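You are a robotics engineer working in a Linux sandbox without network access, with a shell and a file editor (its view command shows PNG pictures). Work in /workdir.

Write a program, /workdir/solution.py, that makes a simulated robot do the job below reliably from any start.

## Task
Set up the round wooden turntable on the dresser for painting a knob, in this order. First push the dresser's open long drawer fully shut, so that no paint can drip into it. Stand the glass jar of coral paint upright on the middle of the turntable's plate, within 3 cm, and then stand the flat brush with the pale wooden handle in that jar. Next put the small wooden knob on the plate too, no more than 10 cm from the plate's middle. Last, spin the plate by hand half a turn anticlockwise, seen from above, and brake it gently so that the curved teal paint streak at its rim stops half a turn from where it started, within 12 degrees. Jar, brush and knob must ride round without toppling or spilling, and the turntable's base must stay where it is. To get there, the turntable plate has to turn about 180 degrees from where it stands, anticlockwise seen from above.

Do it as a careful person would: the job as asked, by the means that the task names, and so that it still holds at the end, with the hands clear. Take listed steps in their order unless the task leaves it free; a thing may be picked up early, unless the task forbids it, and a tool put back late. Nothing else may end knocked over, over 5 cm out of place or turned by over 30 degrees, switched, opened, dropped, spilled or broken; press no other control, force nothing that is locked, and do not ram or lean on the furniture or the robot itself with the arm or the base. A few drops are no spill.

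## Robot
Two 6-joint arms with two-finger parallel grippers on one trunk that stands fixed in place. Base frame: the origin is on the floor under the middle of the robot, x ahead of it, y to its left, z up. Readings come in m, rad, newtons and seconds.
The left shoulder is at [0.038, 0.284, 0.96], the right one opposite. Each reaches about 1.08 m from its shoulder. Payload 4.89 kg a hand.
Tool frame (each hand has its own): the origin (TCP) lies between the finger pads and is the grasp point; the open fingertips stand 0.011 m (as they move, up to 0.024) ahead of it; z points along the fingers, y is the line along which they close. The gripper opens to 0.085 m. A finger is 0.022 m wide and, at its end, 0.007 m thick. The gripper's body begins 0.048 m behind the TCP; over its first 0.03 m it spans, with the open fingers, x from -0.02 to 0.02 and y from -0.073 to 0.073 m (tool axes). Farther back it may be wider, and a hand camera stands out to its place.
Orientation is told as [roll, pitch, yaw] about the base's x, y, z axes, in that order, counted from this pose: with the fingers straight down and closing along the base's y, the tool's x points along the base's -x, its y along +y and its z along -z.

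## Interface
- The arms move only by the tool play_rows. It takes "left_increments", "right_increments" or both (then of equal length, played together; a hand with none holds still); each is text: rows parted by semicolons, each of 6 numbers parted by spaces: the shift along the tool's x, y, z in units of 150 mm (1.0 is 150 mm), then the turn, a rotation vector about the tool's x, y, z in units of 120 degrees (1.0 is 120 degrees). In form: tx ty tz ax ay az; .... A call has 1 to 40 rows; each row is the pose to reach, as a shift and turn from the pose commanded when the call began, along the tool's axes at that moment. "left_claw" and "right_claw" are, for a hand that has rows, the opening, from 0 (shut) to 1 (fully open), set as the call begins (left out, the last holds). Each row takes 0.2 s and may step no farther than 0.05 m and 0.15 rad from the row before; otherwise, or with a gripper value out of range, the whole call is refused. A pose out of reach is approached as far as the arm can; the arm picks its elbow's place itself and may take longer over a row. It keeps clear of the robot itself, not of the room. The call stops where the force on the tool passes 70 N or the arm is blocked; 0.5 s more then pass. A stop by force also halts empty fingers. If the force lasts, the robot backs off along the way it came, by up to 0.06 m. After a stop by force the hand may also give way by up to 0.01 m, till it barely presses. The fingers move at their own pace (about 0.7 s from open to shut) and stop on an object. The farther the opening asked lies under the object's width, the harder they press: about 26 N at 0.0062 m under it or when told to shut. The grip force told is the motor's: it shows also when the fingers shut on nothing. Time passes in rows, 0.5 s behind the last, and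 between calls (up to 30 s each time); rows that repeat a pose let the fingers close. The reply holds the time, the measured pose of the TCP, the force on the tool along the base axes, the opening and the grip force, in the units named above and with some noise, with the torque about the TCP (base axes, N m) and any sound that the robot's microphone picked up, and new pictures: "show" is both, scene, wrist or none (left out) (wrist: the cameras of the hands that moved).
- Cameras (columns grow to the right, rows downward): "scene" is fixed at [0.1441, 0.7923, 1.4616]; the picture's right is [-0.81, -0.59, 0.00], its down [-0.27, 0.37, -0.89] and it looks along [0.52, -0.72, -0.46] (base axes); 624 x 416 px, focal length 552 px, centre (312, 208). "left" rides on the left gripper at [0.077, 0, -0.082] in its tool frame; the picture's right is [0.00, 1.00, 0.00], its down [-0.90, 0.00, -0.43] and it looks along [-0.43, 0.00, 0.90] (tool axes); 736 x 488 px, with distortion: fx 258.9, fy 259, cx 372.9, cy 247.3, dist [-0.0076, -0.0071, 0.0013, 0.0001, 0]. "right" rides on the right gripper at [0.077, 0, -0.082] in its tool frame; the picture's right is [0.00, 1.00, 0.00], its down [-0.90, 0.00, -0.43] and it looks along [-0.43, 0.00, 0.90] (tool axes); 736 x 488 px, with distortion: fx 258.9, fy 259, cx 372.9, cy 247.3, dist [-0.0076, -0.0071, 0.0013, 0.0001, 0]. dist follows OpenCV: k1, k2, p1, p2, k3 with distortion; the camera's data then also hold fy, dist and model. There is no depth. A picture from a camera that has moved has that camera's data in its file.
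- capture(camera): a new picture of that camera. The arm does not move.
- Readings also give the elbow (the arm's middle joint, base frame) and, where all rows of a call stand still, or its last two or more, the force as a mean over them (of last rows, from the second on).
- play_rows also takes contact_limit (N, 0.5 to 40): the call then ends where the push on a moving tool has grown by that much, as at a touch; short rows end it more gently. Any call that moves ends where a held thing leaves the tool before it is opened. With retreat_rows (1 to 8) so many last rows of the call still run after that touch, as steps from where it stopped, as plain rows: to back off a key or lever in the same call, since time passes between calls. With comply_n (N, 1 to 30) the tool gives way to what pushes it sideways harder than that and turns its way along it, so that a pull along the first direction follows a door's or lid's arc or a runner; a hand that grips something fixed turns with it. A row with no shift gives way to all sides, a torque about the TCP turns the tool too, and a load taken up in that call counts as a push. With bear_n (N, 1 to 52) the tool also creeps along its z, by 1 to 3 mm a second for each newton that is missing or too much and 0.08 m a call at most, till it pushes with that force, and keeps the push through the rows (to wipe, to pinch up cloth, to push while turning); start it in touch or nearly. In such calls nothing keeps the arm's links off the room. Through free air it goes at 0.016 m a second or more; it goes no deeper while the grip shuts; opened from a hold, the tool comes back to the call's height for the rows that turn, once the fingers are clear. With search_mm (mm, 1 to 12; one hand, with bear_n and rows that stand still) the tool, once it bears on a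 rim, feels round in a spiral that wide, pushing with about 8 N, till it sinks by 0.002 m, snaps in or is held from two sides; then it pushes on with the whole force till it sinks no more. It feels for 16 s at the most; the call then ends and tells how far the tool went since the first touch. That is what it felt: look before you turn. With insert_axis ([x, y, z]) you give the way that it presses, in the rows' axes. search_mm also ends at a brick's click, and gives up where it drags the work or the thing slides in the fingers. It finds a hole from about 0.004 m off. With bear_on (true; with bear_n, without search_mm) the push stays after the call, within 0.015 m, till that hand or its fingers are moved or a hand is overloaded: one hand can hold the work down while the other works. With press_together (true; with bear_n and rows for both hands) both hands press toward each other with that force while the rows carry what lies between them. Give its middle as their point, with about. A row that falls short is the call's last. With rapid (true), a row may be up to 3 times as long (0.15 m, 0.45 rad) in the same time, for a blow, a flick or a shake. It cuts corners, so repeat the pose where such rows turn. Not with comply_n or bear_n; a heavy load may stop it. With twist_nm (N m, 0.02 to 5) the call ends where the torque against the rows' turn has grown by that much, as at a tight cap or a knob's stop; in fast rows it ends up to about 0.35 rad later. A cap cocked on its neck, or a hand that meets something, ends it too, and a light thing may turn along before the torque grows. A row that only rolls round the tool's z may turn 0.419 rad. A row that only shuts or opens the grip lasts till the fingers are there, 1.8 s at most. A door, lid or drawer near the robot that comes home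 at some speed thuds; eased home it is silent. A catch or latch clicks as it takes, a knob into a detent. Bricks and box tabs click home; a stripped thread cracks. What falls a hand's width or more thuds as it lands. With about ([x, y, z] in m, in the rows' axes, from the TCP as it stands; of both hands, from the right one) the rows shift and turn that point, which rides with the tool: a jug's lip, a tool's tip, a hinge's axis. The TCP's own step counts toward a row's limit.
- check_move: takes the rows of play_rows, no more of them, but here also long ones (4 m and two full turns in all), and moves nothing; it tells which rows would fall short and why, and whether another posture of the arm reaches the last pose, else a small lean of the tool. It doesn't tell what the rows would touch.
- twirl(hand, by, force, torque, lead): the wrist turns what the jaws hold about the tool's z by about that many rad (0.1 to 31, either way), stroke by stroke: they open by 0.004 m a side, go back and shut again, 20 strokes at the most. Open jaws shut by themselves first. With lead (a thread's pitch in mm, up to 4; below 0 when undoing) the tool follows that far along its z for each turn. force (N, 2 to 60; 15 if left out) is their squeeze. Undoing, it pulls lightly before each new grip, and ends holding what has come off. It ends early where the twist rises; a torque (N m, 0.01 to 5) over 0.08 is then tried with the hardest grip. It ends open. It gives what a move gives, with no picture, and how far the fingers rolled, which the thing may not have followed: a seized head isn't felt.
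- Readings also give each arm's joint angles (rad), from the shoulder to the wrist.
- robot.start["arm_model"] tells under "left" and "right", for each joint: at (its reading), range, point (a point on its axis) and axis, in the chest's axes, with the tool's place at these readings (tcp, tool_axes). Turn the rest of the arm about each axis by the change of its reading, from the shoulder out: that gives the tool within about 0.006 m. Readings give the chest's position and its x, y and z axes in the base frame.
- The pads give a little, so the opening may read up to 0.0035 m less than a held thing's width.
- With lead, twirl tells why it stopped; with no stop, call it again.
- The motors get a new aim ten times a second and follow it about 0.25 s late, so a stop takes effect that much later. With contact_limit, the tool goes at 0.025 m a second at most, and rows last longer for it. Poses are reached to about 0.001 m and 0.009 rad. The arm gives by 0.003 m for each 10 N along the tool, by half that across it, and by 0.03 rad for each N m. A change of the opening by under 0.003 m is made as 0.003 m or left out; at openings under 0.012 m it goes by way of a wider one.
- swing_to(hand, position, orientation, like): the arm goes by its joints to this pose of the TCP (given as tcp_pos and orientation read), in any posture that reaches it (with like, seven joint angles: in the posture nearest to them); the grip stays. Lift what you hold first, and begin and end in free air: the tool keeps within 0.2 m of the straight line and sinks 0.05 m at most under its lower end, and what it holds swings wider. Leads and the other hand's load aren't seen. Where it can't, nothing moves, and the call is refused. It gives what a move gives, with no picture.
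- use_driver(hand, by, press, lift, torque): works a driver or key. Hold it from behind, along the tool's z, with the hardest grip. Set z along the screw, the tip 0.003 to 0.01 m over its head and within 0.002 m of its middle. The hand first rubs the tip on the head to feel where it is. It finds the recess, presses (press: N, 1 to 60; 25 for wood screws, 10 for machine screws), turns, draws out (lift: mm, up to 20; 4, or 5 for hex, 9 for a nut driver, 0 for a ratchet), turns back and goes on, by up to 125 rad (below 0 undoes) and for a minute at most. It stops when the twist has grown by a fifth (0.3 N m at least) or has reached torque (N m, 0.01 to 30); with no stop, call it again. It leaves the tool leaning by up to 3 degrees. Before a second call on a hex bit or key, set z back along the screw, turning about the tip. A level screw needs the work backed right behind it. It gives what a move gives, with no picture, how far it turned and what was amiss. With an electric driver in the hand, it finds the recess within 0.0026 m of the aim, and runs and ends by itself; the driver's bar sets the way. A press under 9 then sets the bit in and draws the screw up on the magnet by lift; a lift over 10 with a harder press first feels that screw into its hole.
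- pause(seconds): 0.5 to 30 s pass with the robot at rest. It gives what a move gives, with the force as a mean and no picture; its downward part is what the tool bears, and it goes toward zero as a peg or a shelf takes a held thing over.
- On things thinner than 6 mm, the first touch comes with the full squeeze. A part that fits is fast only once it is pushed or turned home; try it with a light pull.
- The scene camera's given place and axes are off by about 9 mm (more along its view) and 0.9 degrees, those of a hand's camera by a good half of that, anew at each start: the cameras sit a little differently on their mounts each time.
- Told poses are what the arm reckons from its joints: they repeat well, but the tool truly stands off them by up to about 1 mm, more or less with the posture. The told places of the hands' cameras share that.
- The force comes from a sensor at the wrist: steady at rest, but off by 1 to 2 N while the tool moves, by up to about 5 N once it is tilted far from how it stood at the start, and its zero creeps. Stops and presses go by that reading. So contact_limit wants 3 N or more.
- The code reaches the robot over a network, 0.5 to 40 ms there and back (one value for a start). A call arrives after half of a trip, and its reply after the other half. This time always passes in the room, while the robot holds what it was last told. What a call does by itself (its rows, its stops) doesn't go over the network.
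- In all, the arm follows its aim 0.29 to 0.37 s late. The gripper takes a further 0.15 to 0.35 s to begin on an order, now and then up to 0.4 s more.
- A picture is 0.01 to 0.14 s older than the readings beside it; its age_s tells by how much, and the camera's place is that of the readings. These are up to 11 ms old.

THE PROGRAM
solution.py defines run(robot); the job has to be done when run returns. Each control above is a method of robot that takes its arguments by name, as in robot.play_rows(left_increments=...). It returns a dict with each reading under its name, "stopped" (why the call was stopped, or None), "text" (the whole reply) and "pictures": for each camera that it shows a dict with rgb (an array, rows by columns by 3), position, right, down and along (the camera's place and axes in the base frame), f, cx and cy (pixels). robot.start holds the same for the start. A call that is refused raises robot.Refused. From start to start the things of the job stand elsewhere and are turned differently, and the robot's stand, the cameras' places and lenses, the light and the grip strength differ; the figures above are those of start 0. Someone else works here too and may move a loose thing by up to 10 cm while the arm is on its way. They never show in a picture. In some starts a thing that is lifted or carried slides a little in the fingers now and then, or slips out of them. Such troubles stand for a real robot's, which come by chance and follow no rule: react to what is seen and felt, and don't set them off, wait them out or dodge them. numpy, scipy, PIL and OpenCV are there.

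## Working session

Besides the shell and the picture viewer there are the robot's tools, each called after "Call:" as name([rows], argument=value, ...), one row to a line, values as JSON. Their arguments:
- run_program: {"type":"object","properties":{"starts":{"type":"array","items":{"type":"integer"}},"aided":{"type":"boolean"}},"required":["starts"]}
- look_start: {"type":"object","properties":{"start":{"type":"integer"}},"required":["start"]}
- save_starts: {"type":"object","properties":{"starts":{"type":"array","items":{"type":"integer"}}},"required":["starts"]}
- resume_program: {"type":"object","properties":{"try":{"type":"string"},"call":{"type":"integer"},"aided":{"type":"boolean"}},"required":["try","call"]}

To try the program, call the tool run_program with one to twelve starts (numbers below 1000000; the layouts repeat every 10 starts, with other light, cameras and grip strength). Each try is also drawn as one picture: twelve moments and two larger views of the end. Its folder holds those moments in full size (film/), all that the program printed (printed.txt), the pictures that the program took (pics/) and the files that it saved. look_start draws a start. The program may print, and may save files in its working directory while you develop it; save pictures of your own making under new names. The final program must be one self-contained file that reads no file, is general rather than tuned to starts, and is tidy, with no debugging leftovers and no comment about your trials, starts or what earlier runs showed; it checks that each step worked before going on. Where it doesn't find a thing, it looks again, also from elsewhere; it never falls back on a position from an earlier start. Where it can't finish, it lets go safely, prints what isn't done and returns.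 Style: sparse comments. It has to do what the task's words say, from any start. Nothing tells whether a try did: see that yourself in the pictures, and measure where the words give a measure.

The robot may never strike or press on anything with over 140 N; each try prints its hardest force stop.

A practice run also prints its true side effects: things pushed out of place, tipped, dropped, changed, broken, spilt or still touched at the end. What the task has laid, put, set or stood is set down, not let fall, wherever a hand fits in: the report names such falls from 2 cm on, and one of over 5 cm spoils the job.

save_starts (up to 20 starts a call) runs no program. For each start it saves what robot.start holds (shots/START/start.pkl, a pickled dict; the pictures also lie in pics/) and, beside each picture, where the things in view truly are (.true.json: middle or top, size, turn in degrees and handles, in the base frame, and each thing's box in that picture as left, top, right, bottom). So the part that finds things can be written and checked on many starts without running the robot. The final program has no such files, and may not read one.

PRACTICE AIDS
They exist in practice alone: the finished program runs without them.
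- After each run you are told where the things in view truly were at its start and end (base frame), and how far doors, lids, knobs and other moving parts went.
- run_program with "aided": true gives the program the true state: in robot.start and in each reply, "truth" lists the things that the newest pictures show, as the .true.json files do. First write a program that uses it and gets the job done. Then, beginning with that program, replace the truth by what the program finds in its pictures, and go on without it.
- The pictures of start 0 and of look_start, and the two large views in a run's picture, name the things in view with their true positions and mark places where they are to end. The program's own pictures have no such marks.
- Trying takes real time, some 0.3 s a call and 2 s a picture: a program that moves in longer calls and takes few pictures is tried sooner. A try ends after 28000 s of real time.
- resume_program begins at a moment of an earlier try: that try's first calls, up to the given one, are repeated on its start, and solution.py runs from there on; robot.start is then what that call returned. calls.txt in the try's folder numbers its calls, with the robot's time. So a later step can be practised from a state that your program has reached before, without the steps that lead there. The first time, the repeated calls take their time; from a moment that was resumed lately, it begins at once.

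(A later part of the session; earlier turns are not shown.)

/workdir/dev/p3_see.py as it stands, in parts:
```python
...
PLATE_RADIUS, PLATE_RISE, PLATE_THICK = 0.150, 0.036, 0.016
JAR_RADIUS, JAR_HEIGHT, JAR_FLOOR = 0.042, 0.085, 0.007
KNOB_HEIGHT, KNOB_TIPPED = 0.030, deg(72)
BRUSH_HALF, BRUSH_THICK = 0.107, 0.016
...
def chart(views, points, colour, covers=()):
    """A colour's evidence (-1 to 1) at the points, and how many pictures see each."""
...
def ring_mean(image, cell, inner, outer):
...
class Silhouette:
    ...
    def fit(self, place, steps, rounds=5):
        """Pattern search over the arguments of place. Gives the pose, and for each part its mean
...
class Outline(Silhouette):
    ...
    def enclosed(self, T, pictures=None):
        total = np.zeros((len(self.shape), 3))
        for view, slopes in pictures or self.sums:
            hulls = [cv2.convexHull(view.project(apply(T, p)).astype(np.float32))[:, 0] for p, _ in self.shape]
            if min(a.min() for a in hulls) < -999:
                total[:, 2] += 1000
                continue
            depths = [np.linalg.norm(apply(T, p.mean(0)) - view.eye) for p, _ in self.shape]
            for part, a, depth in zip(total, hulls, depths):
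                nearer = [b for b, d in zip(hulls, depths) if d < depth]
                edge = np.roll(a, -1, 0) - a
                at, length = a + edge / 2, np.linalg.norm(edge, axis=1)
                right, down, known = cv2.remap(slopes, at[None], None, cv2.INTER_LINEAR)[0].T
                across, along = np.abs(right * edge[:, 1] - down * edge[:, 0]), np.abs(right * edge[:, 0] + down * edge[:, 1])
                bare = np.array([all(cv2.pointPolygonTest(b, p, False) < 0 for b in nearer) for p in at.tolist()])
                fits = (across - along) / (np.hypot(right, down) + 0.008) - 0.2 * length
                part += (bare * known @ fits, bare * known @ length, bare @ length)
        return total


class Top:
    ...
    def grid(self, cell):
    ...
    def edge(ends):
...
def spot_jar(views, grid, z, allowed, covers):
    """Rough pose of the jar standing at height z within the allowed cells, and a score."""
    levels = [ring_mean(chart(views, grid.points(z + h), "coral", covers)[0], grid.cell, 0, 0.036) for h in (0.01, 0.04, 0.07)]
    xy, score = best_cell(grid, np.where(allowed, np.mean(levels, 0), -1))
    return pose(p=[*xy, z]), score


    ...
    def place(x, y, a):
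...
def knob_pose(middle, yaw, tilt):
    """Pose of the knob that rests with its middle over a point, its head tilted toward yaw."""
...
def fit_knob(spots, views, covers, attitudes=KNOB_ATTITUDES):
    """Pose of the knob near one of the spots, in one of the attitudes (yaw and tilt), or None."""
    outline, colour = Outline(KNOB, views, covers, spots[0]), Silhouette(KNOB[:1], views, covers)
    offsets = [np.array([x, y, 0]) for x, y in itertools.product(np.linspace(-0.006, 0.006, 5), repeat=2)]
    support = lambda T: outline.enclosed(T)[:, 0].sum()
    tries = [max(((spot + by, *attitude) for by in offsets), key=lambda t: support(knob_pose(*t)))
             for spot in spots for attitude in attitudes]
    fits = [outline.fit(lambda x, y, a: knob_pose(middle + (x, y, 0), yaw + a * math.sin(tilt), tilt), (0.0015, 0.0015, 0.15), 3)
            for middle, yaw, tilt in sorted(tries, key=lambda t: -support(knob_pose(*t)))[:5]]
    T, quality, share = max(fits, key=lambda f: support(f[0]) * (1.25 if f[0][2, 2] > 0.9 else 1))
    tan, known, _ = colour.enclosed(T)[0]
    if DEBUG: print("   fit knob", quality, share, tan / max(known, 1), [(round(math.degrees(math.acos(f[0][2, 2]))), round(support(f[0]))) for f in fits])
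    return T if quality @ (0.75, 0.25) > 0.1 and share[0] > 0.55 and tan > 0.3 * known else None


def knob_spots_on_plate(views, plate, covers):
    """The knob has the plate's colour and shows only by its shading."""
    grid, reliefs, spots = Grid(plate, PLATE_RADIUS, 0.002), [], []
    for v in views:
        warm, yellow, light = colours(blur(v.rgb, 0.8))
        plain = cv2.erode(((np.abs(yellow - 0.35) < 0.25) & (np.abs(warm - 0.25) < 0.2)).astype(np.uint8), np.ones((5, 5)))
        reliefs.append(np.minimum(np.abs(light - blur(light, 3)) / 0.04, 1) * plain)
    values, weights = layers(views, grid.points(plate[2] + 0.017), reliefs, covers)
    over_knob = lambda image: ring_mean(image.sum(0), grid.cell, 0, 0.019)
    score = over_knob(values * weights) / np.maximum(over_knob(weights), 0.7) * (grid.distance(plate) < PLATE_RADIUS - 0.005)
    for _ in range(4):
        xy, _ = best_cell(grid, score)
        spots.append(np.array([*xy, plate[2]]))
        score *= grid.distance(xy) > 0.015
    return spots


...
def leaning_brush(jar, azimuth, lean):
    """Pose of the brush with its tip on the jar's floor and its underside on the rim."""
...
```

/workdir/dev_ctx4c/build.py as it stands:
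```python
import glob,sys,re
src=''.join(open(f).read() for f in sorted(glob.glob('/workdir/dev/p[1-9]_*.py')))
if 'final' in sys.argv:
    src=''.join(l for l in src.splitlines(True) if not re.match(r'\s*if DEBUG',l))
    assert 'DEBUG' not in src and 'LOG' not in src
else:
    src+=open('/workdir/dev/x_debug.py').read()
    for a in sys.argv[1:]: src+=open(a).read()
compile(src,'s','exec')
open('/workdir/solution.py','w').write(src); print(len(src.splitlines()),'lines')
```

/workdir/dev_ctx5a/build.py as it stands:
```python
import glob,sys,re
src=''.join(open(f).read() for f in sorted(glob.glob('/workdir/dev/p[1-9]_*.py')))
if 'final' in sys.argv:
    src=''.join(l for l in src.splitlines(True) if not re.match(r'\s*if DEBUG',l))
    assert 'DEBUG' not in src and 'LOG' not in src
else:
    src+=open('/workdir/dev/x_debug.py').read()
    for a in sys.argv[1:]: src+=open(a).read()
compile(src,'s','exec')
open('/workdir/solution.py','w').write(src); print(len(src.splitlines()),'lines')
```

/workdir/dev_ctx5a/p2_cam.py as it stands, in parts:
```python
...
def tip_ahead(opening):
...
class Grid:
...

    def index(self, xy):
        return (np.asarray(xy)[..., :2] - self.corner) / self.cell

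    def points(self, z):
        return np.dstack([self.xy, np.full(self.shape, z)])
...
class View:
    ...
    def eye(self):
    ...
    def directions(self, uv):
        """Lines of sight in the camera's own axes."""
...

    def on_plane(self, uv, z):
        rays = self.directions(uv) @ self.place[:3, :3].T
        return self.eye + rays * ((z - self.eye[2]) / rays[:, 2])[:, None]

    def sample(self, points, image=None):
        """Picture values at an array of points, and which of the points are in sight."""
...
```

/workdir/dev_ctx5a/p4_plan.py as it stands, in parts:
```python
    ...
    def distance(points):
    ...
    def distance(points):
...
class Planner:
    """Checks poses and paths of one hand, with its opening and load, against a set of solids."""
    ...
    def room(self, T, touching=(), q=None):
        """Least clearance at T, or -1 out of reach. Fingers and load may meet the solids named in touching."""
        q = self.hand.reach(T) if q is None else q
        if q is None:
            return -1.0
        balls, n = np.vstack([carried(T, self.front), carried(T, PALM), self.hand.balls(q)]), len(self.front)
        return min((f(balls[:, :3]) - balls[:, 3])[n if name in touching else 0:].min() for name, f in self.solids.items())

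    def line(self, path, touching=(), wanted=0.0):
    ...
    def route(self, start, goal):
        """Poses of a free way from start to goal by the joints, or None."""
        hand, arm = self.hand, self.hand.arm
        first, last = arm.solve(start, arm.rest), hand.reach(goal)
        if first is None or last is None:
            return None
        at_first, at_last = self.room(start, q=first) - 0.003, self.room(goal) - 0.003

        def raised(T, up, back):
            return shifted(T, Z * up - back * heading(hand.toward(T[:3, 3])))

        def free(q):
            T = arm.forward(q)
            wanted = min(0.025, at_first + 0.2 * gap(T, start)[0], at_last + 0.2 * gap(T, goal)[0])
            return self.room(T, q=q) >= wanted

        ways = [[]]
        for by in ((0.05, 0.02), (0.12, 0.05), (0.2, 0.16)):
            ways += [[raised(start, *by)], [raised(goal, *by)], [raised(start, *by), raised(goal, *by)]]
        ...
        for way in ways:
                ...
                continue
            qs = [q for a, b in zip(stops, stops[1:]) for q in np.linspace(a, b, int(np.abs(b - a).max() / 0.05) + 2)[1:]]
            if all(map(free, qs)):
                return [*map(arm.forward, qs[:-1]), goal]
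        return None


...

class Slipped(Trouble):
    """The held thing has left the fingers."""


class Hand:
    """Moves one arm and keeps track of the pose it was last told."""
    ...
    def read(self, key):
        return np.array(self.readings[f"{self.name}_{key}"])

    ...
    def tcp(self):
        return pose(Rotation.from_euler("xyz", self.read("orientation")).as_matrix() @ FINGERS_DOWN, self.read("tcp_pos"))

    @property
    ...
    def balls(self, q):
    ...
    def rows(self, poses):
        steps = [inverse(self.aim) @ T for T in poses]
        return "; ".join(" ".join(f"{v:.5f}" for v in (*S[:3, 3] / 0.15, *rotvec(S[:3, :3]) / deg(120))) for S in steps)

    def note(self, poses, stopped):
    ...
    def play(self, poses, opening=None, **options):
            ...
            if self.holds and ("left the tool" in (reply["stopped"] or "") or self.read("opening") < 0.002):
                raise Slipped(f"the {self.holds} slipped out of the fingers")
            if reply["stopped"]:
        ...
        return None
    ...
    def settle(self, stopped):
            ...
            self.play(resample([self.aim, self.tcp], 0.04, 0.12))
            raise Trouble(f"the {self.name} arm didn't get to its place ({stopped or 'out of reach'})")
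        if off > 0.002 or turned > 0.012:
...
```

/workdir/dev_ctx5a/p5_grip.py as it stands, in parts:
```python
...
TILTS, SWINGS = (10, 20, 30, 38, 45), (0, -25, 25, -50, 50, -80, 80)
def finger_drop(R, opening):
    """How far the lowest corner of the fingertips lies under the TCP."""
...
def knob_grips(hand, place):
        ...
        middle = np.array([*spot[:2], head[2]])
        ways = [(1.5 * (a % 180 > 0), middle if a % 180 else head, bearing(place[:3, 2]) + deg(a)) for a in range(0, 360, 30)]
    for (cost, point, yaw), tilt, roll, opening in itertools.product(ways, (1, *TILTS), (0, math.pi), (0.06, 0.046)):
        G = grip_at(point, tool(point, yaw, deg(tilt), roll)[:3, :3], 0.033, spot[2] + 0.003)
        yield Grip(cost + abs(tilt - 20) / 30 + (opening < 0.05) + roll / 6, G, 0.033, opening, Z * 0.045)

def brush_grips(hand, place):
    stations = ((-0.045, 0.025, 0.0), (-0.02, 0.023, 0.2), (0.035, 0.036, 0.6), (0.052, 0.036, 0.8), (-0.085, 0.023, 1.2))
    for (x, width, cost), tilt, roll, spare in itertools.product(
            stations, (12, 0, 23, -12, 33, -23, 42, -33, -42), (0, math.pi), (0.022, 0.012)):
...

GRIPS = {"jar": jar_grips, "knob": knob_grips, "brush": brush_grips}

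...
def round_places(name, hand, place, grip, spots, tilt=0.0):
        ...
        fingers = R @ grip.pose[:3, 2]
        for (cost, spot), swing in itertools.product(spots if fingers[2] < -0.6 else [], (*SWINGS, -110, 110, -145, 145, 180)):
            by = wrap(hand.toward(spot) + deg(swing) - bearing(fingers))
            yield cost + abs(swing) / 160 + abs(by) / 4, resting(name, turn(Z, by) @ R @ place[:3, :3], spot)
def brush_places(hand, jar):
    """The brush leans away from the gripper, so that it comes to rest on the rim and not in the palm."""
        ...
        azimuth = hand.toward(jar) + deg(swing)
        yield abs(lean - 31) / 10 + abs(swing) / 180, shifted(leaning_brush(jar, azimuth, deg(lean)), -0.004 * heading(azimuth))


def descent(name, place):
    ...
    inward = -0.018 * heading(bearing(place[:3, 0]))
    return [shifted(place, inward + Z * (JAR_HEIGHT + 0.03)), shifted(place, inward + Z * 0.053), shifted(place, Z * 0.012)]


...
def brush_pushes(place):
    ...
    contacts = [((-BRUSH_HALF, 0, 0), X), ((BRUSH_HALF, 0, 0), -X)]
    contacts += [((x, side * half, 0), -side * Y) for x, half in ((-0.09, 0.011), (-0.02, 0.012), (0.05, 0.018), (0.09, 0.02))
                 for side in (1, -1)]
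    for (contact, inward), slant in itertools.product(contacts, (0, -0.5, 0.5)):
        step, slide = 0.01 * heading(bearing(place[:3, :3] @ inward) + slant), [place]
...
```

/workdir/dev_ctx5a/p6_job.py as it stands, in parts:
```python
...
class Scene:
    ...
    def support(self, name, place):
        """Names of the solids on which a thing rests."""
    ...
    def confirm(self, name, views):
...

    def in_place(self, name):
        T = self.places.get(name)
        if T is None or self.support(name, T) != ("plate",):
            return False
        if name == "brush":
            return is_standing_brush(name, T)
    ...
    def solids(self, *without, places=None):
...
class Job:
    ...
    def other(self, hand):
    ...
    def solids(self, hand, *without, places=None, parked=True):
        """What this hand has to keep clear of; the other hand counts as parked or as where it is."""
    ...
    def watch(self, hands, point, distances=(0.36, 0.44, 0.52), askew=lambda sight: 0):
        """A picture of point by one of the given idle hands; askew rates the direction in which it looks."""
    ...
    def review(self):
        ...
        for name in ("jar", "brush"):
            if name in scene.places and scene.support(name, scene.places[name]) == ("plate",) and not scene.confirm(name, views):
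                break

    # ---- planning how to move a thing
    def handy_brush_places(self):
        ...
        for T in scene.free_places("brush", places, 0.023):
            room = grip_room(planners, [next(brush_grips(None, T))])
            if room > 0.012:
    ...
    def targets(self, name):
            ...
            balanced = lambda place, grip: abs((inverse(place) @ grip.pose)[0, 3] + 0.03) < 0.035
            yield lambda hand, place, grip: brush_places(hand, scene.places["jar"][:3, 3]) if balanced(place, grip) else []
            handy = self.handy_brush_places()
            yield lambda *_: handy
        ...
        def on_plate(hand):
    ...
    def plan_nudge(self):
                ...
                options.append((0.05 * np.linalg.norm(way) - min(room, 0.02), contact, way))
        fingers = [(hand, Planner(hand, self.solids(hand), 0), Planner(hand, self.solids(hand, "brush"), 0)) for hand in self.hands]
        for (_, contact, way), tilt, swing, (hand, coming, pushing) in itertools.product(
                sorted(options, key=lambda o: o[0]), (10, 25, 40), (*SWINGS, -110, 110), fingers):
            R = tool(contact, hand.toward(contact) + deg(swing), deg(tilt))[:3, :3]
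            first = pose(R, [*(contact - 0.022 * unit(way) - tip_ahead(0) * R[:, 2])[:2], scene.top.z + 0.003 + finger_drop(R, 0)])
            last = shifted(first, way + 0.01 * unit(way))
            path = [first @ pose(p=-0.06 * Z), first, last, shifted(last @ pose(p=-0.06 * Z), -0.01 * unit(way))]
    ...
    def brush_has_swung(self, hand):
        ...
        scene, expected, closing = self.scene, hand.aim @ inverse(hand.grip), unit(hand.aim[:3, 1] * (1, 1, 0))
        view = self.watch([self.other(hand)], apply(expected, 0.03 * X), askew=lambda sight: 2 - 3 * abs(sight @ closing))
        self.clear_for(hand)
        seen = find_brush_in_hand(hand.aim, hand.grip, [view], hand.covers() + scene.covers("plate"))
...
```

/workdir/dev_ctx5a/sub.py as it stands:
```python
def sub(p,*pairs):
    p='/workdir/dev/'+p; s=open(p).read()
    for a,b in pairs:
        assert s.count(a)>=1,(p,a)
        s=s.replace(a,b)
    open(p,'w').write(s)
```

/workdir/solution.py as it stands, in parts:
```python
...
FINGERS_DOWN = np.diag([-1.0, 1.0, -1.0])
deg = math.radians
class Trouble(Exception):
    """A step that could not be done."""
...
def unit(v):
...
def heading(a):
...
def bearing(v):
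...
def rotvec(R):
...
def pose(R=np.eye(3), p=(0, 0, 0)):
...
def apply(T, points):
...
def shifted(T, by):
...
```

```bash
cd /workdir/dev; python3 - <<'E'
from sub import sub
sub('p2_cam.py',
('''    def index(self, xy):
        return (np.asarray(xy)[..., :2] - self.corner) / self.cell

''',''),
('''    def on_plane(self, uv, z):
        rays = self.directions(uv) @ self.place[:3, :3].T
        return self.eye + rays * ((z - self.eye[2]) / rays[:, 2])[:, None]

''',''))
sub('p3_see.py',
("KNOB_HEIGHT, KNOB_TIPPED = 0.030, deg(72)","KNOB_TIPPED = deg(72)"),
("""                across, along = np.abs(right * edge[:, 1] - down * edge[:, 0]), np.abs(right * edge[:, 0] + down * edge[:, 1])
""","""                across = np.abs(right * edge[:, 1] - down * edge[:, 0])
                along = np.abs(right * edge[:, 0] + down * edge[:, 1])
"""),
("""    levels = [ring_mean(chart(views, grid.points(z + h), "coral", covers)[0], grid.cell, 0, 0.036) for h in (0.01, 0.04, 0.07)]
""","""    levels = [ring_mean(chart(views, grid.points(z + h), "coral", covers)[0], grid.cell, 0, 0.036)
              for h in (0.01, 0.04, 0.07)]
"""),
("""    fits = [outline.fit(lambda x, y, a: knob_pose(middle + (x, y, 0), yaw + a * math.sin(tilt), tilt), (0.0015, 0.0015, 0.15), 3)
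""","""    fits = [outline.fit(lambda x, y, a: knob_pose(middle + (x, y, 0), yaw + a * math.sin(tilt), tilt),
                        (0.0015, 0.0015, 0.15), 3)
"""),
("""        plain = cv2.erode(((np.abs(yellow - 0.35) < 0.25) & (np.abs(warm - 0.25) < 0.2)).astype(np.uint8), np.ones((5, 5)))
""","""        plain = (np.abs(yellow - 0.35) < 0.25) & (np.abs(warm - 0.25) < 0.2)
        plain = cv2.erode(plain.astype(np.uint8), np.ones((5, 5)))
"""),
("""    score = over_knob(values * weights) / np.maximum(over_knob(weights), 0.7) * (grid.distance(plate) < PLATE_RADIUS - 0.005)
""","""    score = over_knob(values * weights) / np.maximum(over_knob(weights), 0.7)
    score *= grid.distance(plate) < PLATE_RADIUS - 0.005
"""))
sub('p4_plan.py',
("""        return min((f(balls[:, :3]) - balls[:, 3])[n if name in touching else 0:].min() for name, f in self.solids.items())
""","""        return min((solid(balls[:, :3]) - balls[:, 3])[n if name in touching else 0:].min()
                   for name, solid in self.solids.items())
"""),
("""            qs = [q for a, b in zip(stops, stops[1:]) for q in np.linspace(a, b, int(np.abs(b - a).max() / 0.05) + 2)[1:]]
""","""            qs = [q for a, b in zip(stops, stops[1:])
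                  for q in np.linspace(a, b, int(np.abs(b - a).max() / 0.05) + 2)[1:]]
"""),
('''class Slipped(Trouble):
    """The held thing has left the fingers."""


''',''),
("raise Slipped(","raise Trouble("),
("""        return "; ".join(" ".join(f"{v:.5f}" for v in (*S[:3, 3] / 0.15, *rotvec(S[:3, :3]) / deg(120))) for S in steps)
""","""        rows = [(*S[:3, 3] / 0.15, *rotvec(S[:3, :3]) / deg(120)) for S in steps]
        return "; ".join(" ".join(f"{v:.5f}" for v in row) for row in rows)
"""))
sub('x_inject.py',("Slipped(","Trouble("))
sub('p5_grip.py',
("""        ways = [(1.5 * (a % 180 > 0), middle if a % 180 else head, bearing(place[:3, 2]) + deg(a)) for a in range(0, 360, 30)]
""","""        ways = [(1.5 * (a % 180 > 0), middle if a % 180 else head, bearing(place[:3, 2]) + deg(a))
                for a in range(0, 360, 30)]
"""),
("""def brush_grips(hand, place):
    stations = ((-0.045, 0.025, 0.0), (-0.02, 0.023, 0.2), (0.035, 0.036, 0.6), (0.052, 0.036, 0.8), (-0.085, 0.023, 1.2))
""","""def brush_grips(place):
    \"\"\"The fingers close across handle or ferrule, at stations given by x, width and cost.\"\"\"
    stations = ((-0.045, 0.025, 0.0), (-0.02, 0.023, 0.2), (0.035, 0.036, 0.6), (0.052, 0.036, 0.8),
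                (-0.085, 0.023, 1.2))
"""),
('"brush": brush_grips}','"brush": lambda _, place: brush_grips(place)}'),
("""        for (cost, spot), swing in itertools.product(spots if fingers[2] < -0.6 else [], (*SWINGS, -110, 110, -145, 145, 180)):
""","""        if fingers[2] > -0.6:
            continue
        for (cost, spot), swing in itertools.product(spots, (*SWINGS, -110, 110, -145, 145, 180)):
"""),
("""        yield abs(lean - 31) / 10 + abs(swing) / 180, shifted(leaning_brush(jar, azimuth, deg(lean)), -0.004 * heading(azimuth))
""","""        place = shifted(leaning_brush(jar, azimuth, deg(lean)), -0.004 * heading(azimuth))
        yield abs(lean - 31) / 10 + abs(swing) / 180, place
"""),
("""    return [shifted(place, inward + Z * (JAR_HEIGHT + 0.03)), shifted(place, inward + Z * 0.053), shifted(place, Z * 0.012)]
""","""    return [shifted(place, by) for by in (inward + Z * (JAR_HEIGHT + 0.03), inward + Z * 0.053, Z * 0.012)]
"""),
("""    contacts += [((x, side * half, 0), -side * Y) for x, half in ((-0.09, 0.011), (-0.02, 0.012), (0.05, 0.018), (0.09, 0.02))
                 for side in (1, -1)]
""","""    contacts += [((x, side * half, 0), -side * Y) for side in (1, -1)
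                 for x, half in ((-0.09, 0.011), (-0.02, 0.012), (0.05, 0.018), (0.09, 0.02))]
"""))
sub('p6_job.py',
("brush_grips(None, ","brush_grips("),
("""            if name in scene.places and scene.support(name, scene.places[name]) == ("plate",) and not scene.confirm(name, views):
                break
""","""            if scene.on_plate(name) and not scene.confirm(name, views):
                break
"""),
("""    def in_place(self, name):
        T = self.places.get(name)
        if T is None or self.support(name, T) != ("plate",):
            return False
        if name""","""    def on_plate(self, name):
        return name in self.places and self.support(name, self.places[name]) == ("plate",)

    def in_place(self, name):
        if not self.on_plate(name):
            return False
        T = self.places[name]
        if name"""),
("""            yield lambda hand, place, grip: brush_places(hand, scene.places["jar"][:3, 3]) if balanced(place, grip) else []
""","""            jar = scene.places["jar"][:3, 3]
            yield lambda hand, place, grip: brush_places(hand, jar) if balanced(place, grip) else []
"""),
("""        fingers = [(hand, Planner(hand, self.solids(hand), 0), Planner(hand, self.solids(hand, "brush"), 0)) for hand in self.hands]
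""","""        fingers = [(hand, Planner(hand, self.solids(hand), 0), Planner(hand, self.solids(hand, "brush"), 0))
                   for hand in self.hands]
"""),
("""            first = pose(R, [*(contact - 0.022 * unit(way) - tip_ahead(0) * R[:, 2])[:2], scene.top.z + 0.003 + finger_drop(R, 0)])
""","""            behind = contact - 0.022 * unit(way) - tip_ahead(0) * R[:, 2]
            first = pose(R, [*behind[:2], scene.top.z + 0.003 + finger_drop(R, 0)])
"""),
("""        view = self.watch([self.other(hand)], apply(expected, 0.03 * X), askew=lambda sight: 2 - 3 * abs(sight @ closing))
""","""        askew = lambda sight: 2 - 3 * abs(sight @ closing)
        view = self.watch([self.other(hand)], apply(expected, 0.03 * X), askew=askew)
"""))
E
python3 build.py final; awk 'length>120{print NR": "length}' ../solution.py; grep -n "on_plate" p6_job.py | cut -c1-140; sed -n 1,8p ../solution.py; OMP_NUM_THREADS=1 python3 t_mc.py brush "range(0,10)" all;  OMP_NUM_THREADS=1 python3 t_mc.py knob "range(10,16)" lieall
```

```text
1829 lines
959: 122
73:        apart, on_plate = grid.distance(self.plate), self.covers(name, "plate")
79:            levels.append((0.4, self.top.z + PLATE_RISE / 2, np.abs(apart - PLATE_RADIUS) < BRUSH_HALF, on_plate))
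81:            levels.append((0.4, self.plate[2], apart < PLATE_RADIUS, on_plate))
91:            yield from (pose(p=spot) for spot in knob_spots_on_plate(views, self.plate, on_plate))
97:    def on_plate(self, name):
101:        if not self.on_plate(name):
254:            if scene.on_plate(name) and not scene.confirm(name, views):
283:        def on_plate(hand):
288:        yield lambda hand, place, grip: round_places(name, hand, place, grip, on_plate(hand))
import collections
import contextlib
import functools
import itertools
import math

import cv2
import numpy as np
0 tx 0.71 rel [ 0.26 -0.15] yaw -35 gap 0.048: direct 0.8 0s
1 tx 0.71 rel [0.19 0.  ] yaw -71 gap 0.025: aside 4.0 direct 0.6 15s
2 tx 0.76 rel [ 0.11 -0.18] yaw -15 gap -0.005: direct 1.9 1s
3 tx 0.76 rel [ 0.05 -0.23] yaw 0 gap 0.072: direct 1.4 0s
4 tx 0.71 rel [ 0.  -0.2] yaw 0 gap 0.028: direct 1.7 1s
5 tx 0.76 rel [ 0.24 -0.15] yaw 162 gap 0.028: aside 3.0 direct 0.4 6s
6 tx 0.66 rel [ 0.18 -0.06] yaw -98 gap 0.020: aside 2.8 direct 0.3 6s
7 tx 0.66 rel [ 0.17 -0.14] yaw 93 gap -0.005: direct 0.3 0s
8 tx 0.66 rel [ 0.07 -0.19] yaw 173 gap 0.007: direct 0.3 0s
9 tx 0.71 rel [ 0.06 -0.23] yaw -8 gap 0.058: direct 0.8 0s
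brush all 10 direct 7 none 0
10 tx 0.71 rel [0.08 0.43] yaw 59 gap 0.287: direct 1.0 1s
11 tx 0.71 rel [0.13 0.1 ] yaw 11 gap 0.013: lying 4.2 direct 1.4 2s
12 tx 0.76 rel [-0.05  0.43] yaw 71 gap 0.285: direct 1.0 0s
13 tx 0.76 rel [0.09 0.15] yaw 104 gap 0.021: direct 2.2 1s
14 tx 0.71 rel [0.03 0.42] yaw -15 gap 0.248: direct 0.7 0s
15 tx 0.76 rel [-0.09  0.34] yaw 17 gap 0.185: direct 0.8 0s
knob lieall 6 direct 5 none 0
```

```bash
cd /workdir/dev; sed -n 959p ../solution.py; python3 - <<'E'
from sub import sub
sub('p4_plan.py',("""        return np.array(self.readings[f"{self.name}_{key}"])""","""        return np.array(self.readings[f"{self.name}_{key}"])"""))
s=open('p4_plan.py').read()
old='''        return pose(Rotation.from_euler("xyz", self.read("orientation")).as_matrix() @ FINGERS_DOWN, self.read("tcp_pos"))
'''
if old in s: sub('p4_plan.py',(old,'''        R = Rotation.from_euler("xyz", self.read("orientation")).as_matrix()
        return pose(R @ FINGERS_DOWN, self.read("tcp_pos"))
'''))
E
python3 build.py final; awk 'length>120{print NR": "length}' ../solution.py; python3 build.py
```

```text
        return pose(Rotation.from_euler("xyz", self.read("orientation")).as_matrix() @ FINGERS_DOWN, self.read("tcp_pos"))
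1830 lines
1902 lines
```

Call:
run_program(starts=[110,111,112,113,114,115,116,117,118,119,121,125])

```text
start 110: the program ran to its end; ended at 222 s after 124 calls; force stops 0; side effects: none; picture: runs/016_start110/film.png
truly, at the start (base frame, m): middle dresser drawer middle [0.688, 0.0, 0.544], slid to 0.1 (shut 0.0, open 0.3); mixing jar middle [1.026, 0.295, 0.948], turned 147.0 degrees; turntable top [0.71, 0.0, 0.941], turned -90.0 degrees; flat brush middle [0.97, -0.151, 0.913], turned -37.0 degrees; wooden knob middle [0.769, 0.457, 0.92], turned -159.0 degrees; turntable plate middle [0.71, 0.0, 0.933], turned to -0.0 degrees (shut 0.0, open 360.0)
truly, at the end (base frame, m): middle dresser drawer middle [0.788, 0.0, 0.544], slid to -0.0 (shut 0.0, open 0.3); mixing jar middle [0.71, -0.002, 0.984], turned -63.0 degrees; turntable top [0.71, 0.0, 0.941], turned 90.0 degrees; flat brush middle [0.677, -0.016, 1.035], turned 22.0 degrees; wooden knob middle [0.777, -0.045, 0.956], turned -14.0 degrees; turntable plate middle [0.71, 0.0, 0.933], turned to 180.3 degrees (shut 0.0, open 360.0)
truly, parts that move: middle dresser drawer slides from 0 (shut) to 300 (open) mm: 100 at the start, 0 to 100 on the way, -0 at the end; turntable plate turns from 0 (shut) to 360 (open) degrees: -0 at the start, -0 to 180.4 on the way, 180.3 at the end; right top drawer pull turns from 0 (shut) to 100 (open) degrees: 0 at the start, 0 to 0 on the way, 0 at the end; left top drawer pull turns from 0 (shut) to 100 (open) degrees: 0 at the start, 0 to 0 on the way, 0 at the end; right top dresser drawer slides from 0 (shut) to 300 (open) mm: 0 at the start, 0 to 0 on the way, 0 at the end; left top dresser drawer slides from 0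 (shut) to 300 (open) mm: 0 at the start, 0 to 0 on the way, 0 at the end; right middle drawer pull turns from 0 (shut) to 100 (open) degrees: 0 at the start, 0 to 0 on the way, 0 at the end; left middle drawer pull turns from 0 (shut) to 100 (open) degrees: 0 at the start, 0 to 0 on the way, 0 at the end

start 111: the program ran to its end; ended at 311 s after 163 calls; force stops 0; side effects: none; picture: runs/016_start111/film.png
truly, at the start (base frame, m): middle dresser drawer middle [0.688, -0.05, 0.544], slid to 0.1 (shut 0.0, open 0.3); mixing jar middle [0.947, 0.307, 0.948], turned 175.0 degrees; turntable top [0.71, -0.05, 0.941], turned -90.0 degrees; flat brush middle [0.902, -0.049, 0.913], turned -71.0 degrees; wooden knob middle [0.887, 0.108, 0.92], turned -32.0 degrees; turntable plate middle [0.71, -0.05, 0.933], turned to -0.0 degrees (shut 0.0, open 360.0)
truly, at the end (base frame, m): middle dresser drawer middle [0.788, -0.05, 0.544], slid to -0.0 (shut 0.0, open 0.3); mixing jar middle [0.708, -0.049, 0.984], turned -33.0 degrees; turntable top [0.71, -0.05, 0.941], turned 89.0 degrees; flat brush middle [0.672, -0.041, 1.034], turned -13.0 degrees; wooden knob middle [0.772, -0.097, 0.956], turned 132.0 degrees; turntable plate middle [0.71, -0.05, 0.933], turned to 178.5 degrees (shut 0.0, open 360.0)
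truly, parts that move: middle dresser drawer slides from 0 (shut) to 300 (open) mm: 100 at the start, -0 to 100 on the way, -0 at the end; turntable plate turns from 0 (shut) to 360 (open) degrees: -0 at the start, -0 to 178.5 on the way, 178.5 at the end; left top drawer pull turns from 0 (shut) to 100 (open) degrees: 0 at the start, 0 to 0 on the way, 0 at the end; right top drawer pull turns from 0 (shut) to 100 (open) degrees: 0 at the start, 0 to 0 on the way, 0 at the end; left top dresser drawer slides from 0 (shut) to 300 (open) mm: 0 at the start, 0 to 0 on the way, 0 at the end; right top dresser drawer slides from 0 (shut) to 300 (open) mm: 0 at the start, 0 to 0 on the way, 0 at the end; left middle drawer pull turns from 0 (shut) to 100 (open) degrees: 0 at the start, 0 to 0 on the way, 0 at the end; right middle drawer pull turns from 0 (shut) to 100 (open) degrees: 0 at the start, 0 to 0 on the way, 0 at the end
Trying again: the brush slipped out of the fingers.

start 112: the program ran to its end; ended at 234 s after 125 calls; force stops 0; side effects: none; picture: runs/016_start112/film.png
truly, at the start (base frame, m): middle dresser drawer middle [0.738, 0.0, 0.544], slid to 0.1 (shut 0.0, open 0.3); mixing jar middle [0.871, 0.457, 0.948], turned -95.0 degrees; turntable top [0.76, 0.0, 0.941], turned -90.0 degrees; flat brush middle [0.87, -0.179, 0.913], turned -16.0 degrees; wooden knob middle [0.684, 0.327, 0.92], turned -23.0 degrees; turntable plate middle [0.76, 0.0, 0.933], turned to -0.0 degrees (shut 0.0, open 360.0)
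truly, at the end (base frame, m): middle dresser drawer middle [0.838, 0.0, 0.544], slid to -0.0 (shut 0.0, open 0.3); mixing jar middle [0.76, 0.0, 0.984], turned 49.0 degrees; turntable top [0.76, 0.0, 0.941], turned 89.0 degrees; flat brush middle [0.731, -0.021, 1.034], turned 34.0 degrees; wooden knob middle [0.828, -0.042, 0.956], turned 133.0 degrees; turntable plate middle [0.76, 0.0, 0.933], turned to 179.2 degrees (shut 0.0, open 360.0)
truly, parts that move: middle dresser drawer slides from 0 (shut) to 300 (open) mm: 100 at the start, -0 to 100 on the way, -0 at the end; turntable plate turns from 0 (shut) to 360 (open) degrees: -0 at the start, -0.1 to 179.6 on the way, 179.2 at the end; left top drawer pull turns from 0 (shut) to 100 (open) degrees: 0 at the start, 0 to 0 on the way, 0 at the end; right top drawer pull turns from 0 (shut) to 100 (open) degrees: 0 at the start, 0 to 0 on the way, 0 at the end; left top dresser drawer slides from 0 (shut) to 300 (open) mm: 0 at the start, 0 to 0 on the way, 0 at the end; right top dresser drawer slides from 0 (shut) to 300 (open) mm: 0 at the start, 0 to 0 on the way, 0 at the end; right middle drawer pull turns from 0 (shut) to 100 (open) degrees: 0 at the start, 0 to 0 on the way, 0 at the end; left middle drawer pull turns from 0 (shut) to 100 (open) degrees: 0 at the start, 0 to 0 on the way, 0 at the end

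start 113: the program ran to its end; ended at 227 s after 125 calls; force stops 0; side effects: none; picture: runs/016_start113/film.png
truly, at the start (base frame, m): middle dresser drawer middle [0.738, 0.0, 0.544], slid to 0.1 (shut 0.0, open 0.3); mixing jar middle [0.833, 0.479, 0.948], turned 74.0 degrees; turntable top [0.76, 0.0, 0.941], turned -90.0 degrees; flat brush middle [0.812, -0.23, 0.913], turned 0.0 degrees; wooden knob middle [0.755, 0.226, 0.92], turned 65.0 degrees; turntable plate middle [0.76, 0.0, 0.933], turned to -0.0 degrees (shut 0.0, open 360.0)
truly, at the end (base frame, m): middle dresser drawer middle [0.838, 0.0, 0.544], slid to -0.0 (shut 0.0, open 0.3); mixing jar middle [0.759, -0.001, 0.984], turned -139.0 degrees; turntable top [0.76, 0.0, 0.941], turned 90.0 degrees; flat brush middle [0.73, -0.023, 1.034], turned 37.0 degrees; wooden knob middle [0.828, -0.04, 0.956], turned -129.0 degrees; turntable plate middle [0.76, 0.0, 0.933], turned to 180.3 degrees (shut 0.0, open 360.0)
truly, parts that move: middle dresser drawer slides from 0 (shut) to 300 (open) mm: 100 at the start, -0 to 100 on the way, -0 at the end; turntable plate turns from 0 (shut) to 360 (open) degrees: -0 at the start, -0.7 to 180.3 on the way, 180.3 at the end; right top drawer pull turns from 0 (shut) to 100 (open) degrees: 0 at the start, 0 to 0 on the way, 0 at the end; left top drawer pull turns from 0 (shut) to 100 (open) degrees: 0 at the start, 0 to 0 on the way, 0 at the end; right top dresser drawer slides from 0 (shut) to 300 (open) mm: 0 at the start, 0 to 0 on the way, 0 at the end; left top dresser drawer slides from 0 (shut) to 300 (open) mm: 0 at the start, 0 to 0 on the way, 0 at the end; right middle drawer pull turns from 0 (shut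) to 100 (open) degrees: 0 at the start, 0 to 0.1 on the way, 0 at the end; bottom dresser drawer slides from 0 (shut) to 300 (open) mm: 0 at the start, 0 to 0 on the way, 0 at the end

start 114: the program ran to its end; ended at 240 s after 132 calls; force stops 0; side effects: none; picture: runs/016_start114/film.png
truly, at the start (base frame, m): middle dresser drawer middle [0.688, 0.05, 0.544], slid to 0.1 (shut 0.0, open 0.3); mixing jar middle [0.674, 0.35, 0.948], turned 131.0 degrees; turntable top [0.71, 0.05, 0.941], turned -90.0 degrees; flat brush middle [0.713, -0.146, 0.913], turned 0.0 degrees; wooden knob middle [0.745, 0.509, 0.92], turned -63.0 degrees; turntable plate middle [0.71, 0.05, 0.933], turned to -0.0 degrees (shut 0.0, open 360.0); right top drawer pull middle [0.603, -0.17, 0.759], turned to 0.0 degrees (shut 0.0, open 100.0)
truly, at the end (base frame, m): middle dresser drawer middle [0.788, 0.05, 0.544], slid to -0.0 (shut 0.0, open 0.3); mixing jar middle [0.711, 0.05, 0.984], turned -76.0 degrees; turntable top [0.71, 0.05, 0.941], turned 88.0 degrees; flat brush middle [0.684, 0.074, 1.035], turned -38.0 degrees; wooden knob middle [0.777, 0.009, 0.956], turned 78.0 degrees; turntable plate middle [0.71, 0.05, 0.933], turned to 178.3 degrees (shut 0.0, open 360.0)
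truly, parts that move: middle dresser drawer slides from 0 (shut) to 300 (open) mm: 100 at the start, -0 to 100 on the way, -0 at the end; turntable plate turns from 0 (shut) to 360 (open) degrees: -0 at the start, -0 to 178.3 on the way, 178.3 at the end; right top drawer pull turns from 0 (shut) to 100 (open) degrees: 0 at the start, 0 to 0 on the way, 0 at the end; left top drawer pull turns from 0 (shut) to 100 (open) degrees: 0 at the start, 0 to 0 on the way, 0 at the end; right top dresser drawer slides from 0 (shut) to 300 (open) mm: 0 at the start, 0 to 0 on the way, 0 at the end; left top dresser drawer slides from 0 (shut) to 300 (open) mm: 0 at the start, 0 to 0 on the way, 0 at the end; right middle drawer pull turns from 0 (shut) to 100 (open) degrees: 0 at the start, 0 to 0 on the way, 0 at the end; left middle drawer pull turns from 0 (shut) to 100 (open) degrees: 0 at the start, 0 to 0 on the way, 0 at the end

start 115: the program ran to its end; ended at 265 s after 141 calls; force stops 0; side effects: none; picture: runs/016_start115/film.png
truly, at the start (base frame, m): middle dresser drawer middle [0.738, 0.0, 0.544], slid to 0.1 (shut 0.0, open 0.3); mixing jar middle [1.046, 0.356, 0.948], turned 51.0 degrees; turntable top [0.76, 0.0, 0.941], turned -90.0 degrees; flat brush middle [0.998, -0.147, 0.913], turned 163.0 degrees; wooden knob middle [0.764, 0.272, 0.92], turned 82.0 degrees; turntable plate middle [0.76, 0.0, 0.933], turned to -0.0 degrees (shut 0.0, open 360.0)
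truly, at the end (base frame, m): middle dresser drawer middle [0.838, 0.0, 0.544], slid to -0.0 (shut 0.0, open 0.3); mixing jar middle [0.76, -0.002, 0.984], turned -157.0 degrees; turntable top [0.76, 0.0, 0.941], turned 91.0 degrees; flat brush middle [0.723, -0.006, 1.035], turned 8.0 degrees; wooden knob middle [0.827, -0.041, 0.956], turned -117.0 degrees; turntable plate middle [0.76, 0.0, 0.933], turned to 180.6 degrees (shut 0.0, open 360.0)
truly, parts that move: middle dresser drawer slides from 0 (shut) to 300 (open) mm: 100 at the start, -0 to 100 on the way, -0 at the end; turntable plate turns from 0 (shut) to 360 (open) degrees: -0 at the start, -0 to 180.9 on the way, 180.6 at the end; right top drawer pull turns from 0 (shut) to 100 (open) degrees: 0 at the start, 0 to 0 on the way, 0 at the end; left top drawer pull turns from 0 (shut) to 100 (open) degrees: 0 at the start, 0 to 0 on the way, 0 at the end; left top dresser drawer slides from 0 (shut) to 300 (open) mm: 0 at the start, 0 to 0 on the way, 0 at the end; right top dresser drawer slides from 0 (shut) to 300 (open) mm: 0 at the start, 0 to 0 on the way, 0 at the end; left middle drawer pull turns from 0 (shut) to 100 (open) degrees: 0 at the start, 0 to 0.1 on the way, 0 at the end; right middle drawer pull turns from 0 (shut) to 100 (open) degrees: 0 at the start, 0 to 0.1 on the way, 0 at the end

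start 116: the program ran to its end; ended at 244 s after 139 calls; force stops 0; side effects: none; picture: runs/016_start116/film.png
truly, at the start (base frame, m): middle dresser drawer middle [0.638, 0.0, 0.544], slid to 0.1 (shut 0.0, open 0.3); mixing jar middle [0.803, 0.405, 0.948], turned 0.0 degrees; turntable top [0.66, 0.0, 0.941], turned -90.0 degrees; flat brush middle [0.836, -0.059, 0.913], turned -99.0 degrees; wooden knob middle [0.783, 0.316, 0.92], turned 74.0 degrees; turntable plate middle [0.66, 0.0, 0.933], turned to -0.0 degrees (shut 0.0, open 360.0)
truly, at the end (base frame, m): middle dresser drawer middle [0.738, 0.0, 0.544], slid to -0.0 (shut 0.0, open 0.3); mixing jar middle [0.66, 0.0, 0.984], turned 143.0 degrees; turntable top [0.66, 0.0, 0.941], turned 89.0 degrees; flat brush middle [0.63, -0.022, 1.034], turned 38.0 degrees; wooden knob middle [0.724, -0.048, 0.956], turned -134.0 degrees; turntable plate middle [0.66, 0.0, 0.933], turned to 179.5 degrees (shut 0.0, open 360.0)
truly, parts that move: middle dresser drawer slides from 0 (shut) to 300 (open) mm: 100 at the start, -0 to 100 on the way, -0 at the end; turntable plate turns from 0 (shut) to 360 (open) degrees: -0 at the start, -0 to 179.5 on the way, 179.5 at the end; left top drawer pull turns from 0 (shut) to 100 (open) degrees: 0 at the start, 0 to 0 on the way, 0 at the end; right top drawer pull turns from 0 (shut) to 100 (open) degrees: 0 at the start, 0 to 0 on the way, 0 at the end; left top dresser drawer slides from 0 (shut) to 300 (open) mm: 0 at the start, 0 to 0 on the way, 0 at the end; right top dresser drawer slides from 0 (shut) to 300 (open) mm: 0 at the start, 0 to 0 on the way, 0 at the end; right middle drawer pull turns from 0 (shut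) to 100 (open) degrees: 0 at the start, 0 to 0 on the way, 0 at the end; left middle drawer pull turns from 0 (shut) to 100 (open) degrees: 0 at the start, 0 to 0 on the way, 0 at the end

start 117: the program ran to its end; ended at 231 s after 126 calls; force stops 0; side effects: none; picture: runs/016_start117/film.png
truly, at the start (base frame, m): middle dresser drawer middle [0.638, 0.0, 0.544], slid to 0.1 (shut 0.0, open 0.3); mixing jar middle [0.973, 0.345, 0.948], turned 10.0 degrees; turntable top [0.66, 0.0, 0.941], turned -90.0 degrees; flat brush middle [0.825, -0.138, 0.913], turned 94.0 degrees; wooden knob middle [0.895, 0.436, 0.92], turned -37.0 degrees; turntable plate middle [0.66, 0.0, 0.933], turned to -0.0 degrees (shut 0.0, open 360.0); right top drawer pull middle [0.553, -0.22, 0.759], turned to 0.0 degrees (shut 0.0, open 100.0)
truly, at the end (base frame, m): middle dresser drawer middle [0.738, 0.0, 0.544], slid to -0.0 (shut 0.0, open 0.3); mixing jar middle [0.66, 0.0, 0.984], turned -175.0 degrees; turntable top [0.66, 0.0, 0.941], turned 89.0 degrees; flat brush middle [0.624, -0.006, 1.034], turned 8.0 degrees; wooden knob middle [0.725, -0.047, 0.956], turned 106.0 degrees; turntable plate middle [0.66, 0.0, 0.933], turned to 178.8 degrees (shut 0.0, open 360.0)
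truly, parts that move: middle dresser drawer slides from 0 (shut) to 300 (open) mm: 100 at the start, -0 to 100 on the way, -0 at the end; turntable plate turns from 0 (shut) to 360 (open) degrees: -0 at the start, -0.5 to 178.8 on the way, 178.8 at the end; right top drawer pull turns from 0 (shut) to 100 (open) degrees: 0 at the start, 0 to 0 on the way, 0 at the end; left top drawer pull turns from 0 (shut) to 100 (open) degrees: 0 at the start, 0 to 0 on the way, 0 at the end; right top dresser drawer slides from 0 (shut) to 300 (open) mm: 0 at the start, 0 to 0 on the way, 0 at the end; left top dresser drawer slides from 0 (shut) to 300 (open) mm: 0 at the start, 0 to 0 on the way, 0 at the end; left middle drawer pull turns from 0 (shut) to 100 (open) degrees: 0 at the start, 0 to 0 on the way, 0 at the end; right middle drawer pull turns from 0 (shut) to 100 (open) degrees: 0 at the start, 0 to 0 on the way, 0 at the end

start 118: the program ran to its end; ended at 218 s after 124 calls; force stops 0; side effects: none; picture: runs/016_start118/film.png
truly, at the start (base frame, m): middle dresser drawer middle [0.638, 0.0, 0.544], slid to 0.1 (shut 0.0, open 0.3); mixing jar middle [0.705, 0.398, 0.948], turned 122.0 degrees; turntable top [0.66, 0.0, 0.941], turned -90.0 degrees; flat brush middle [0.721, -0.185, 0.913], turned 174.0 degrees; wooden knob middle [0.61, 0.43, 0.92], turned 19.0 degrees; turntable plate middle [0.66, 0.0, 0.933], turned to -0.0 degrees (shut 0.0, open 360.0)
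truly, at the end (base frame, m): middle dresser drawer middle [0.738, 0.0, 0.544], slid to -0.0 (shut 0.0, open 0.3); mixing jar middle [0.658, 0.0, 0.984], turned -90.0 degrees; turntable top [0.66, 0.0, 0.941], turned 90.0 degrees; flat brush middle [0.621, -0.006, 1.034], turned 11.0 degrees; wooden knob middle [0.724, -0.045, 0.956], turned 163.0 degrees; turntable plate middle [0.66, 0.0, 0.933], turned to 180.3 degrees (shut 0.0, open 360.0)
truly, parts that move: middle dresser drawer slides from 0 (shut) to 300 (open) mm: 100 at the start, -0 to 100 on the way, -0 at the end; turntable plate turns from 0 (shut) to 360 (open) degrees: -0 at the start, -0 to 180.3 on the way, 180.3 at the end; left top drawer pull turns from 0 (shut) to 100 (open) degrees: 0 at the start, 0 to 0 on the way, 0 at the end; right top drawer pull turns from 0 (shut) to 100 (open) degrees: 0 at the start, 0 to 0 on the way, 0 at the end; left top dresser drawer slides from 0 (shut) to 300 (open) mm: 0 at the start, 0 to 0 on the way, 0 at the end; right top dresser drawer slides from 0 (shut) to 300 (open) mm: 0 at the start, 0 to 0 on the way, 0 at the end; left middle drawer pull turns from 0 (shut) to 100 (open) degrees: 0 at the start, 0 to 0 on the way, 0 at the end; right middle drawer pull turns from 0 (shut) to 100 (open) degrees: 0 at the start, 0 to 0 on the way, 0 at the end

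start 119: the program ran to its end; ended at 221 s after 126 calls; force stops 0; side effects: none; picture: runs/016_start119/film.png
truly, at the start (base frame, m): middle dresser drawer middle [0.688, 0.0, 0.544], slid to 0.1 (shut 0.0, open 0.3); mixing jar middle [0.805, 0.236, 0.948], turned -132.0 degrees; turntable top [0.71, 0.0, 0.941], turned -90.0 degrees; flat brush middle [0.768, -0.227, 0.913], turned -9.0 degrees; wooden knob middle [0.643, 0.463, 0.92], turned 59.0 degrees; turntable plate middle [0.71, 0.0, 0.933], turned to -0.0 degrees (shut 0.0, open 360.0)
truly, at the end (base frame, m): middle dresser drawer middle [0.788, 0.0, 0.544], slid to -0.0 (shut 0.0, open 0.3); mixing jar middle [0.709, 0.001, 0.984], turned 27.0 degrees; turntable top [0.71, 0.0, 0.941], turned 89.0 degrees; flat brush middle [0.681, 0.024, 1.035], turned -40.0 degrees; wooden knob middle [0.777, -0.041, 0.956], turned -158.0 degrees; turntable plate middle [0.71, 0.0, 0.933], turned to 179.1 degrees (shut 0.0, open 360.0)
truly, parts that move: middle dresser drawer slides from 0 (shut) to 300 (open) mm: 100 at the start, -0 to 100 on the way, -0 at the end; turntable plate turns from 0 (shut) to 360 (open) degrees: -0 at the start, -0.9 to 179.1 on the way, 179.1 at the end; right top drawer pull turns from 0 (shut) to 100 (open) degrees: 0 at the start, 0 to 0 on the way, 0 at the end; left top drawer pull turns from 0 (shut) to 100 (open) degrees: 0 at the start, 0 to 0 on the way, 0 at the end; right top dresser drawer slides from 0 (shut) to 300 (open) mm: 0 at the start, 0 to 0 on the way, 0 at the end; left top dresser drawer slides from 0 (shut) to 300 (open) mm: 0 at the start, 0 to 0 on the way, 0 at the end; left middle drawer pull turns from 0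 (shut) to 100 (open) degrees: 0 at the start, 0 to 0.1 on the way, 0 at the end; right middle drawer pull turns from 0 (shut) to 100 (open) degrees: 0 at the start, 0 to 0.1 on the way, 0 at the end

start 121: the program ran to its end; ended at 268 s after 139 calls; force stops 0; side effects: none; picture: runs/016_start121/film.png
truly, at the start (base frame, m): middle dresser drawer middle [0.688, -0.05, 0.544], slid to 0.1 (shut 0.0, open 0.3); mixing jar middle [0.947, 0.307, 0.948], turned 175.0 degrees; turntable top [0.71, -0.05, 0.941], turned -90.0 degrees; flat brush middle [0.902, -0.049, 0.913], turned -71.0 degrees; wooden knob middle [0.887, 0.108, 0.92], turned -32.0 degrees; turntable plate middle [0.71, -0.05, 0.933], turned to -0.0 degrees (shut 0.0, open 360.0)
truly, at the end (base frame, m): middle dresser drawer middle [0.788, -0.05, 0.544], slid to -0.0 (shut 0.0, open 0.3); mixing jar middle [0.71, -0.05, 0.984], turned -35.0 degrees; turntable top [0.71, -0.05, 0.941], turned 89.0 degrees; flat brush middle [0.674, -0.043, 1.034], turned -10.0 degrees; wooden knob middle [0.774, -0.096, 0.956], turned 133.0 degrees; turntable plate middle [0.71, -0.05, 0.933], turned to 179.0 degrees (shut 0.0, open 360.0)
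truly, parts that move: middle dresser drawer slides from 0 (shut) to 300 (open) mm: 100 at the start, -0 to 100 on the way, -0 at the end; turntable plate turns from 0 (shut) to 360 (open) degrees: -0 at the start, -0.9 to 179 on the way, 179 at the end; left top drawer pull turns from 0 (shut) to 100 (open) degrees: 0 at the start, 0 to 0 on the way, 0 at the end; right top drawer pull turns from 0 (shut) to 100 (open) degrees: 0 at the start, 0 to 0 on the way, 0 at the end; left top dresser drawer slides from 0 (shut) to 300 (open) mm: 0 at the start, 0 to 0 on the way, 0 at the end; right top dresser drawer slides from 0 (shut) to 300 (open) mm: 0 at the start, 0 to 0 on the way, 0 at the end; left middle drawer pull turns from 0 (shut) to 100 (open) degrees: 0 at the start, 0 to 0.1 on the way, 0 at the end; right middle drawer pull turns from 0 (shut) to 100 (open) degrees: 0 at the start, 0 to 0.1 on the way, 0 at the end

start 125: the program ran to its end; ended at 310 s after 158 calls; force stops 0; side effects: none; picture: runs/016_start125/film.png
truly, at the start (base frame, m): middle dresser drawer middle [0.738, 0.0, 0.544], slid to 0.1 (shut 0.0, open 0.3); mixing jar middle [1.046, 0.356, 0.948], turned 51.0 degrees; turntable top [0.76, 0.0, 0.941], turned -90.0 degrees; flat brush middle [0.998, -0.147, 0.913], turned 163.0 degrees; wooden knob middle [0.764, 0.272, 0.92], turned 82.0 degrees; turntable plate middle [0.76, 0.0, 0.933], turned to -0.0 degrees (shut 0.0, open 360.0)
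truly, at the end (base frame, m): middle dresser drawer middle [0.838, 0.0, 0.544], slid to -0.0 (shut 0.0, open 0.3); mixing jar middle [0.762, -0.001, 0.984], turned -161.0 degrees; turntable top [0.76, 0.0, 0.941], turned 91.0 degrees; flat brush middle [0.733, -0.023, 1.035], turned 36.0 degrees; wooden knob middle [0.827, -0.042, 0.956], turned -118.0 degrees; turntable plate middle [0.76, 0.0, 0.933], turned to 180.7 degrees (shut 0.0, open 360.0)
truly, parts that move: middle dresser drawer slides from 0 (shut) to 300 (open) mm: 100 at the start, -0 to 100 on the way, -0 at the end; turntable plate turns from 0 (shut) to 360 (open) degrees: -0 at the start, -0 to 180.7 on the way, 180.7 at the end; left top drawer pull turns from 0 (shut) to 100 (open) degrees: 0 at the start, 0 to 0 on the way, 0 at the end; right top drawer pull turns from 0 (shut) to 100 (open) degrees: 0 at the start, 0 to 0 on the way, 0 at the end; right top dresser drawer slides from 0 (shut) to 300 (open) mm: 0 at the start, 0 to 0 on the way, 0 at the end; left top dresser drawer slides from 0 (shut) to 300 (open) mm: 0 at the start, 0 to 0 on the way, 0 at the end; left middle drawer pull turns from 0 (shut) to 100 (open) degrees: 0 at the start, 0 to 0.1 on the way, 0 at the end; right middle drawer pull turns from 0 (shut) to 100 (open) degrees: 0 at the start, 0 to 0.1 on the way, 0 at the end
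Trying again: the brush slipped out of the fingers.
```

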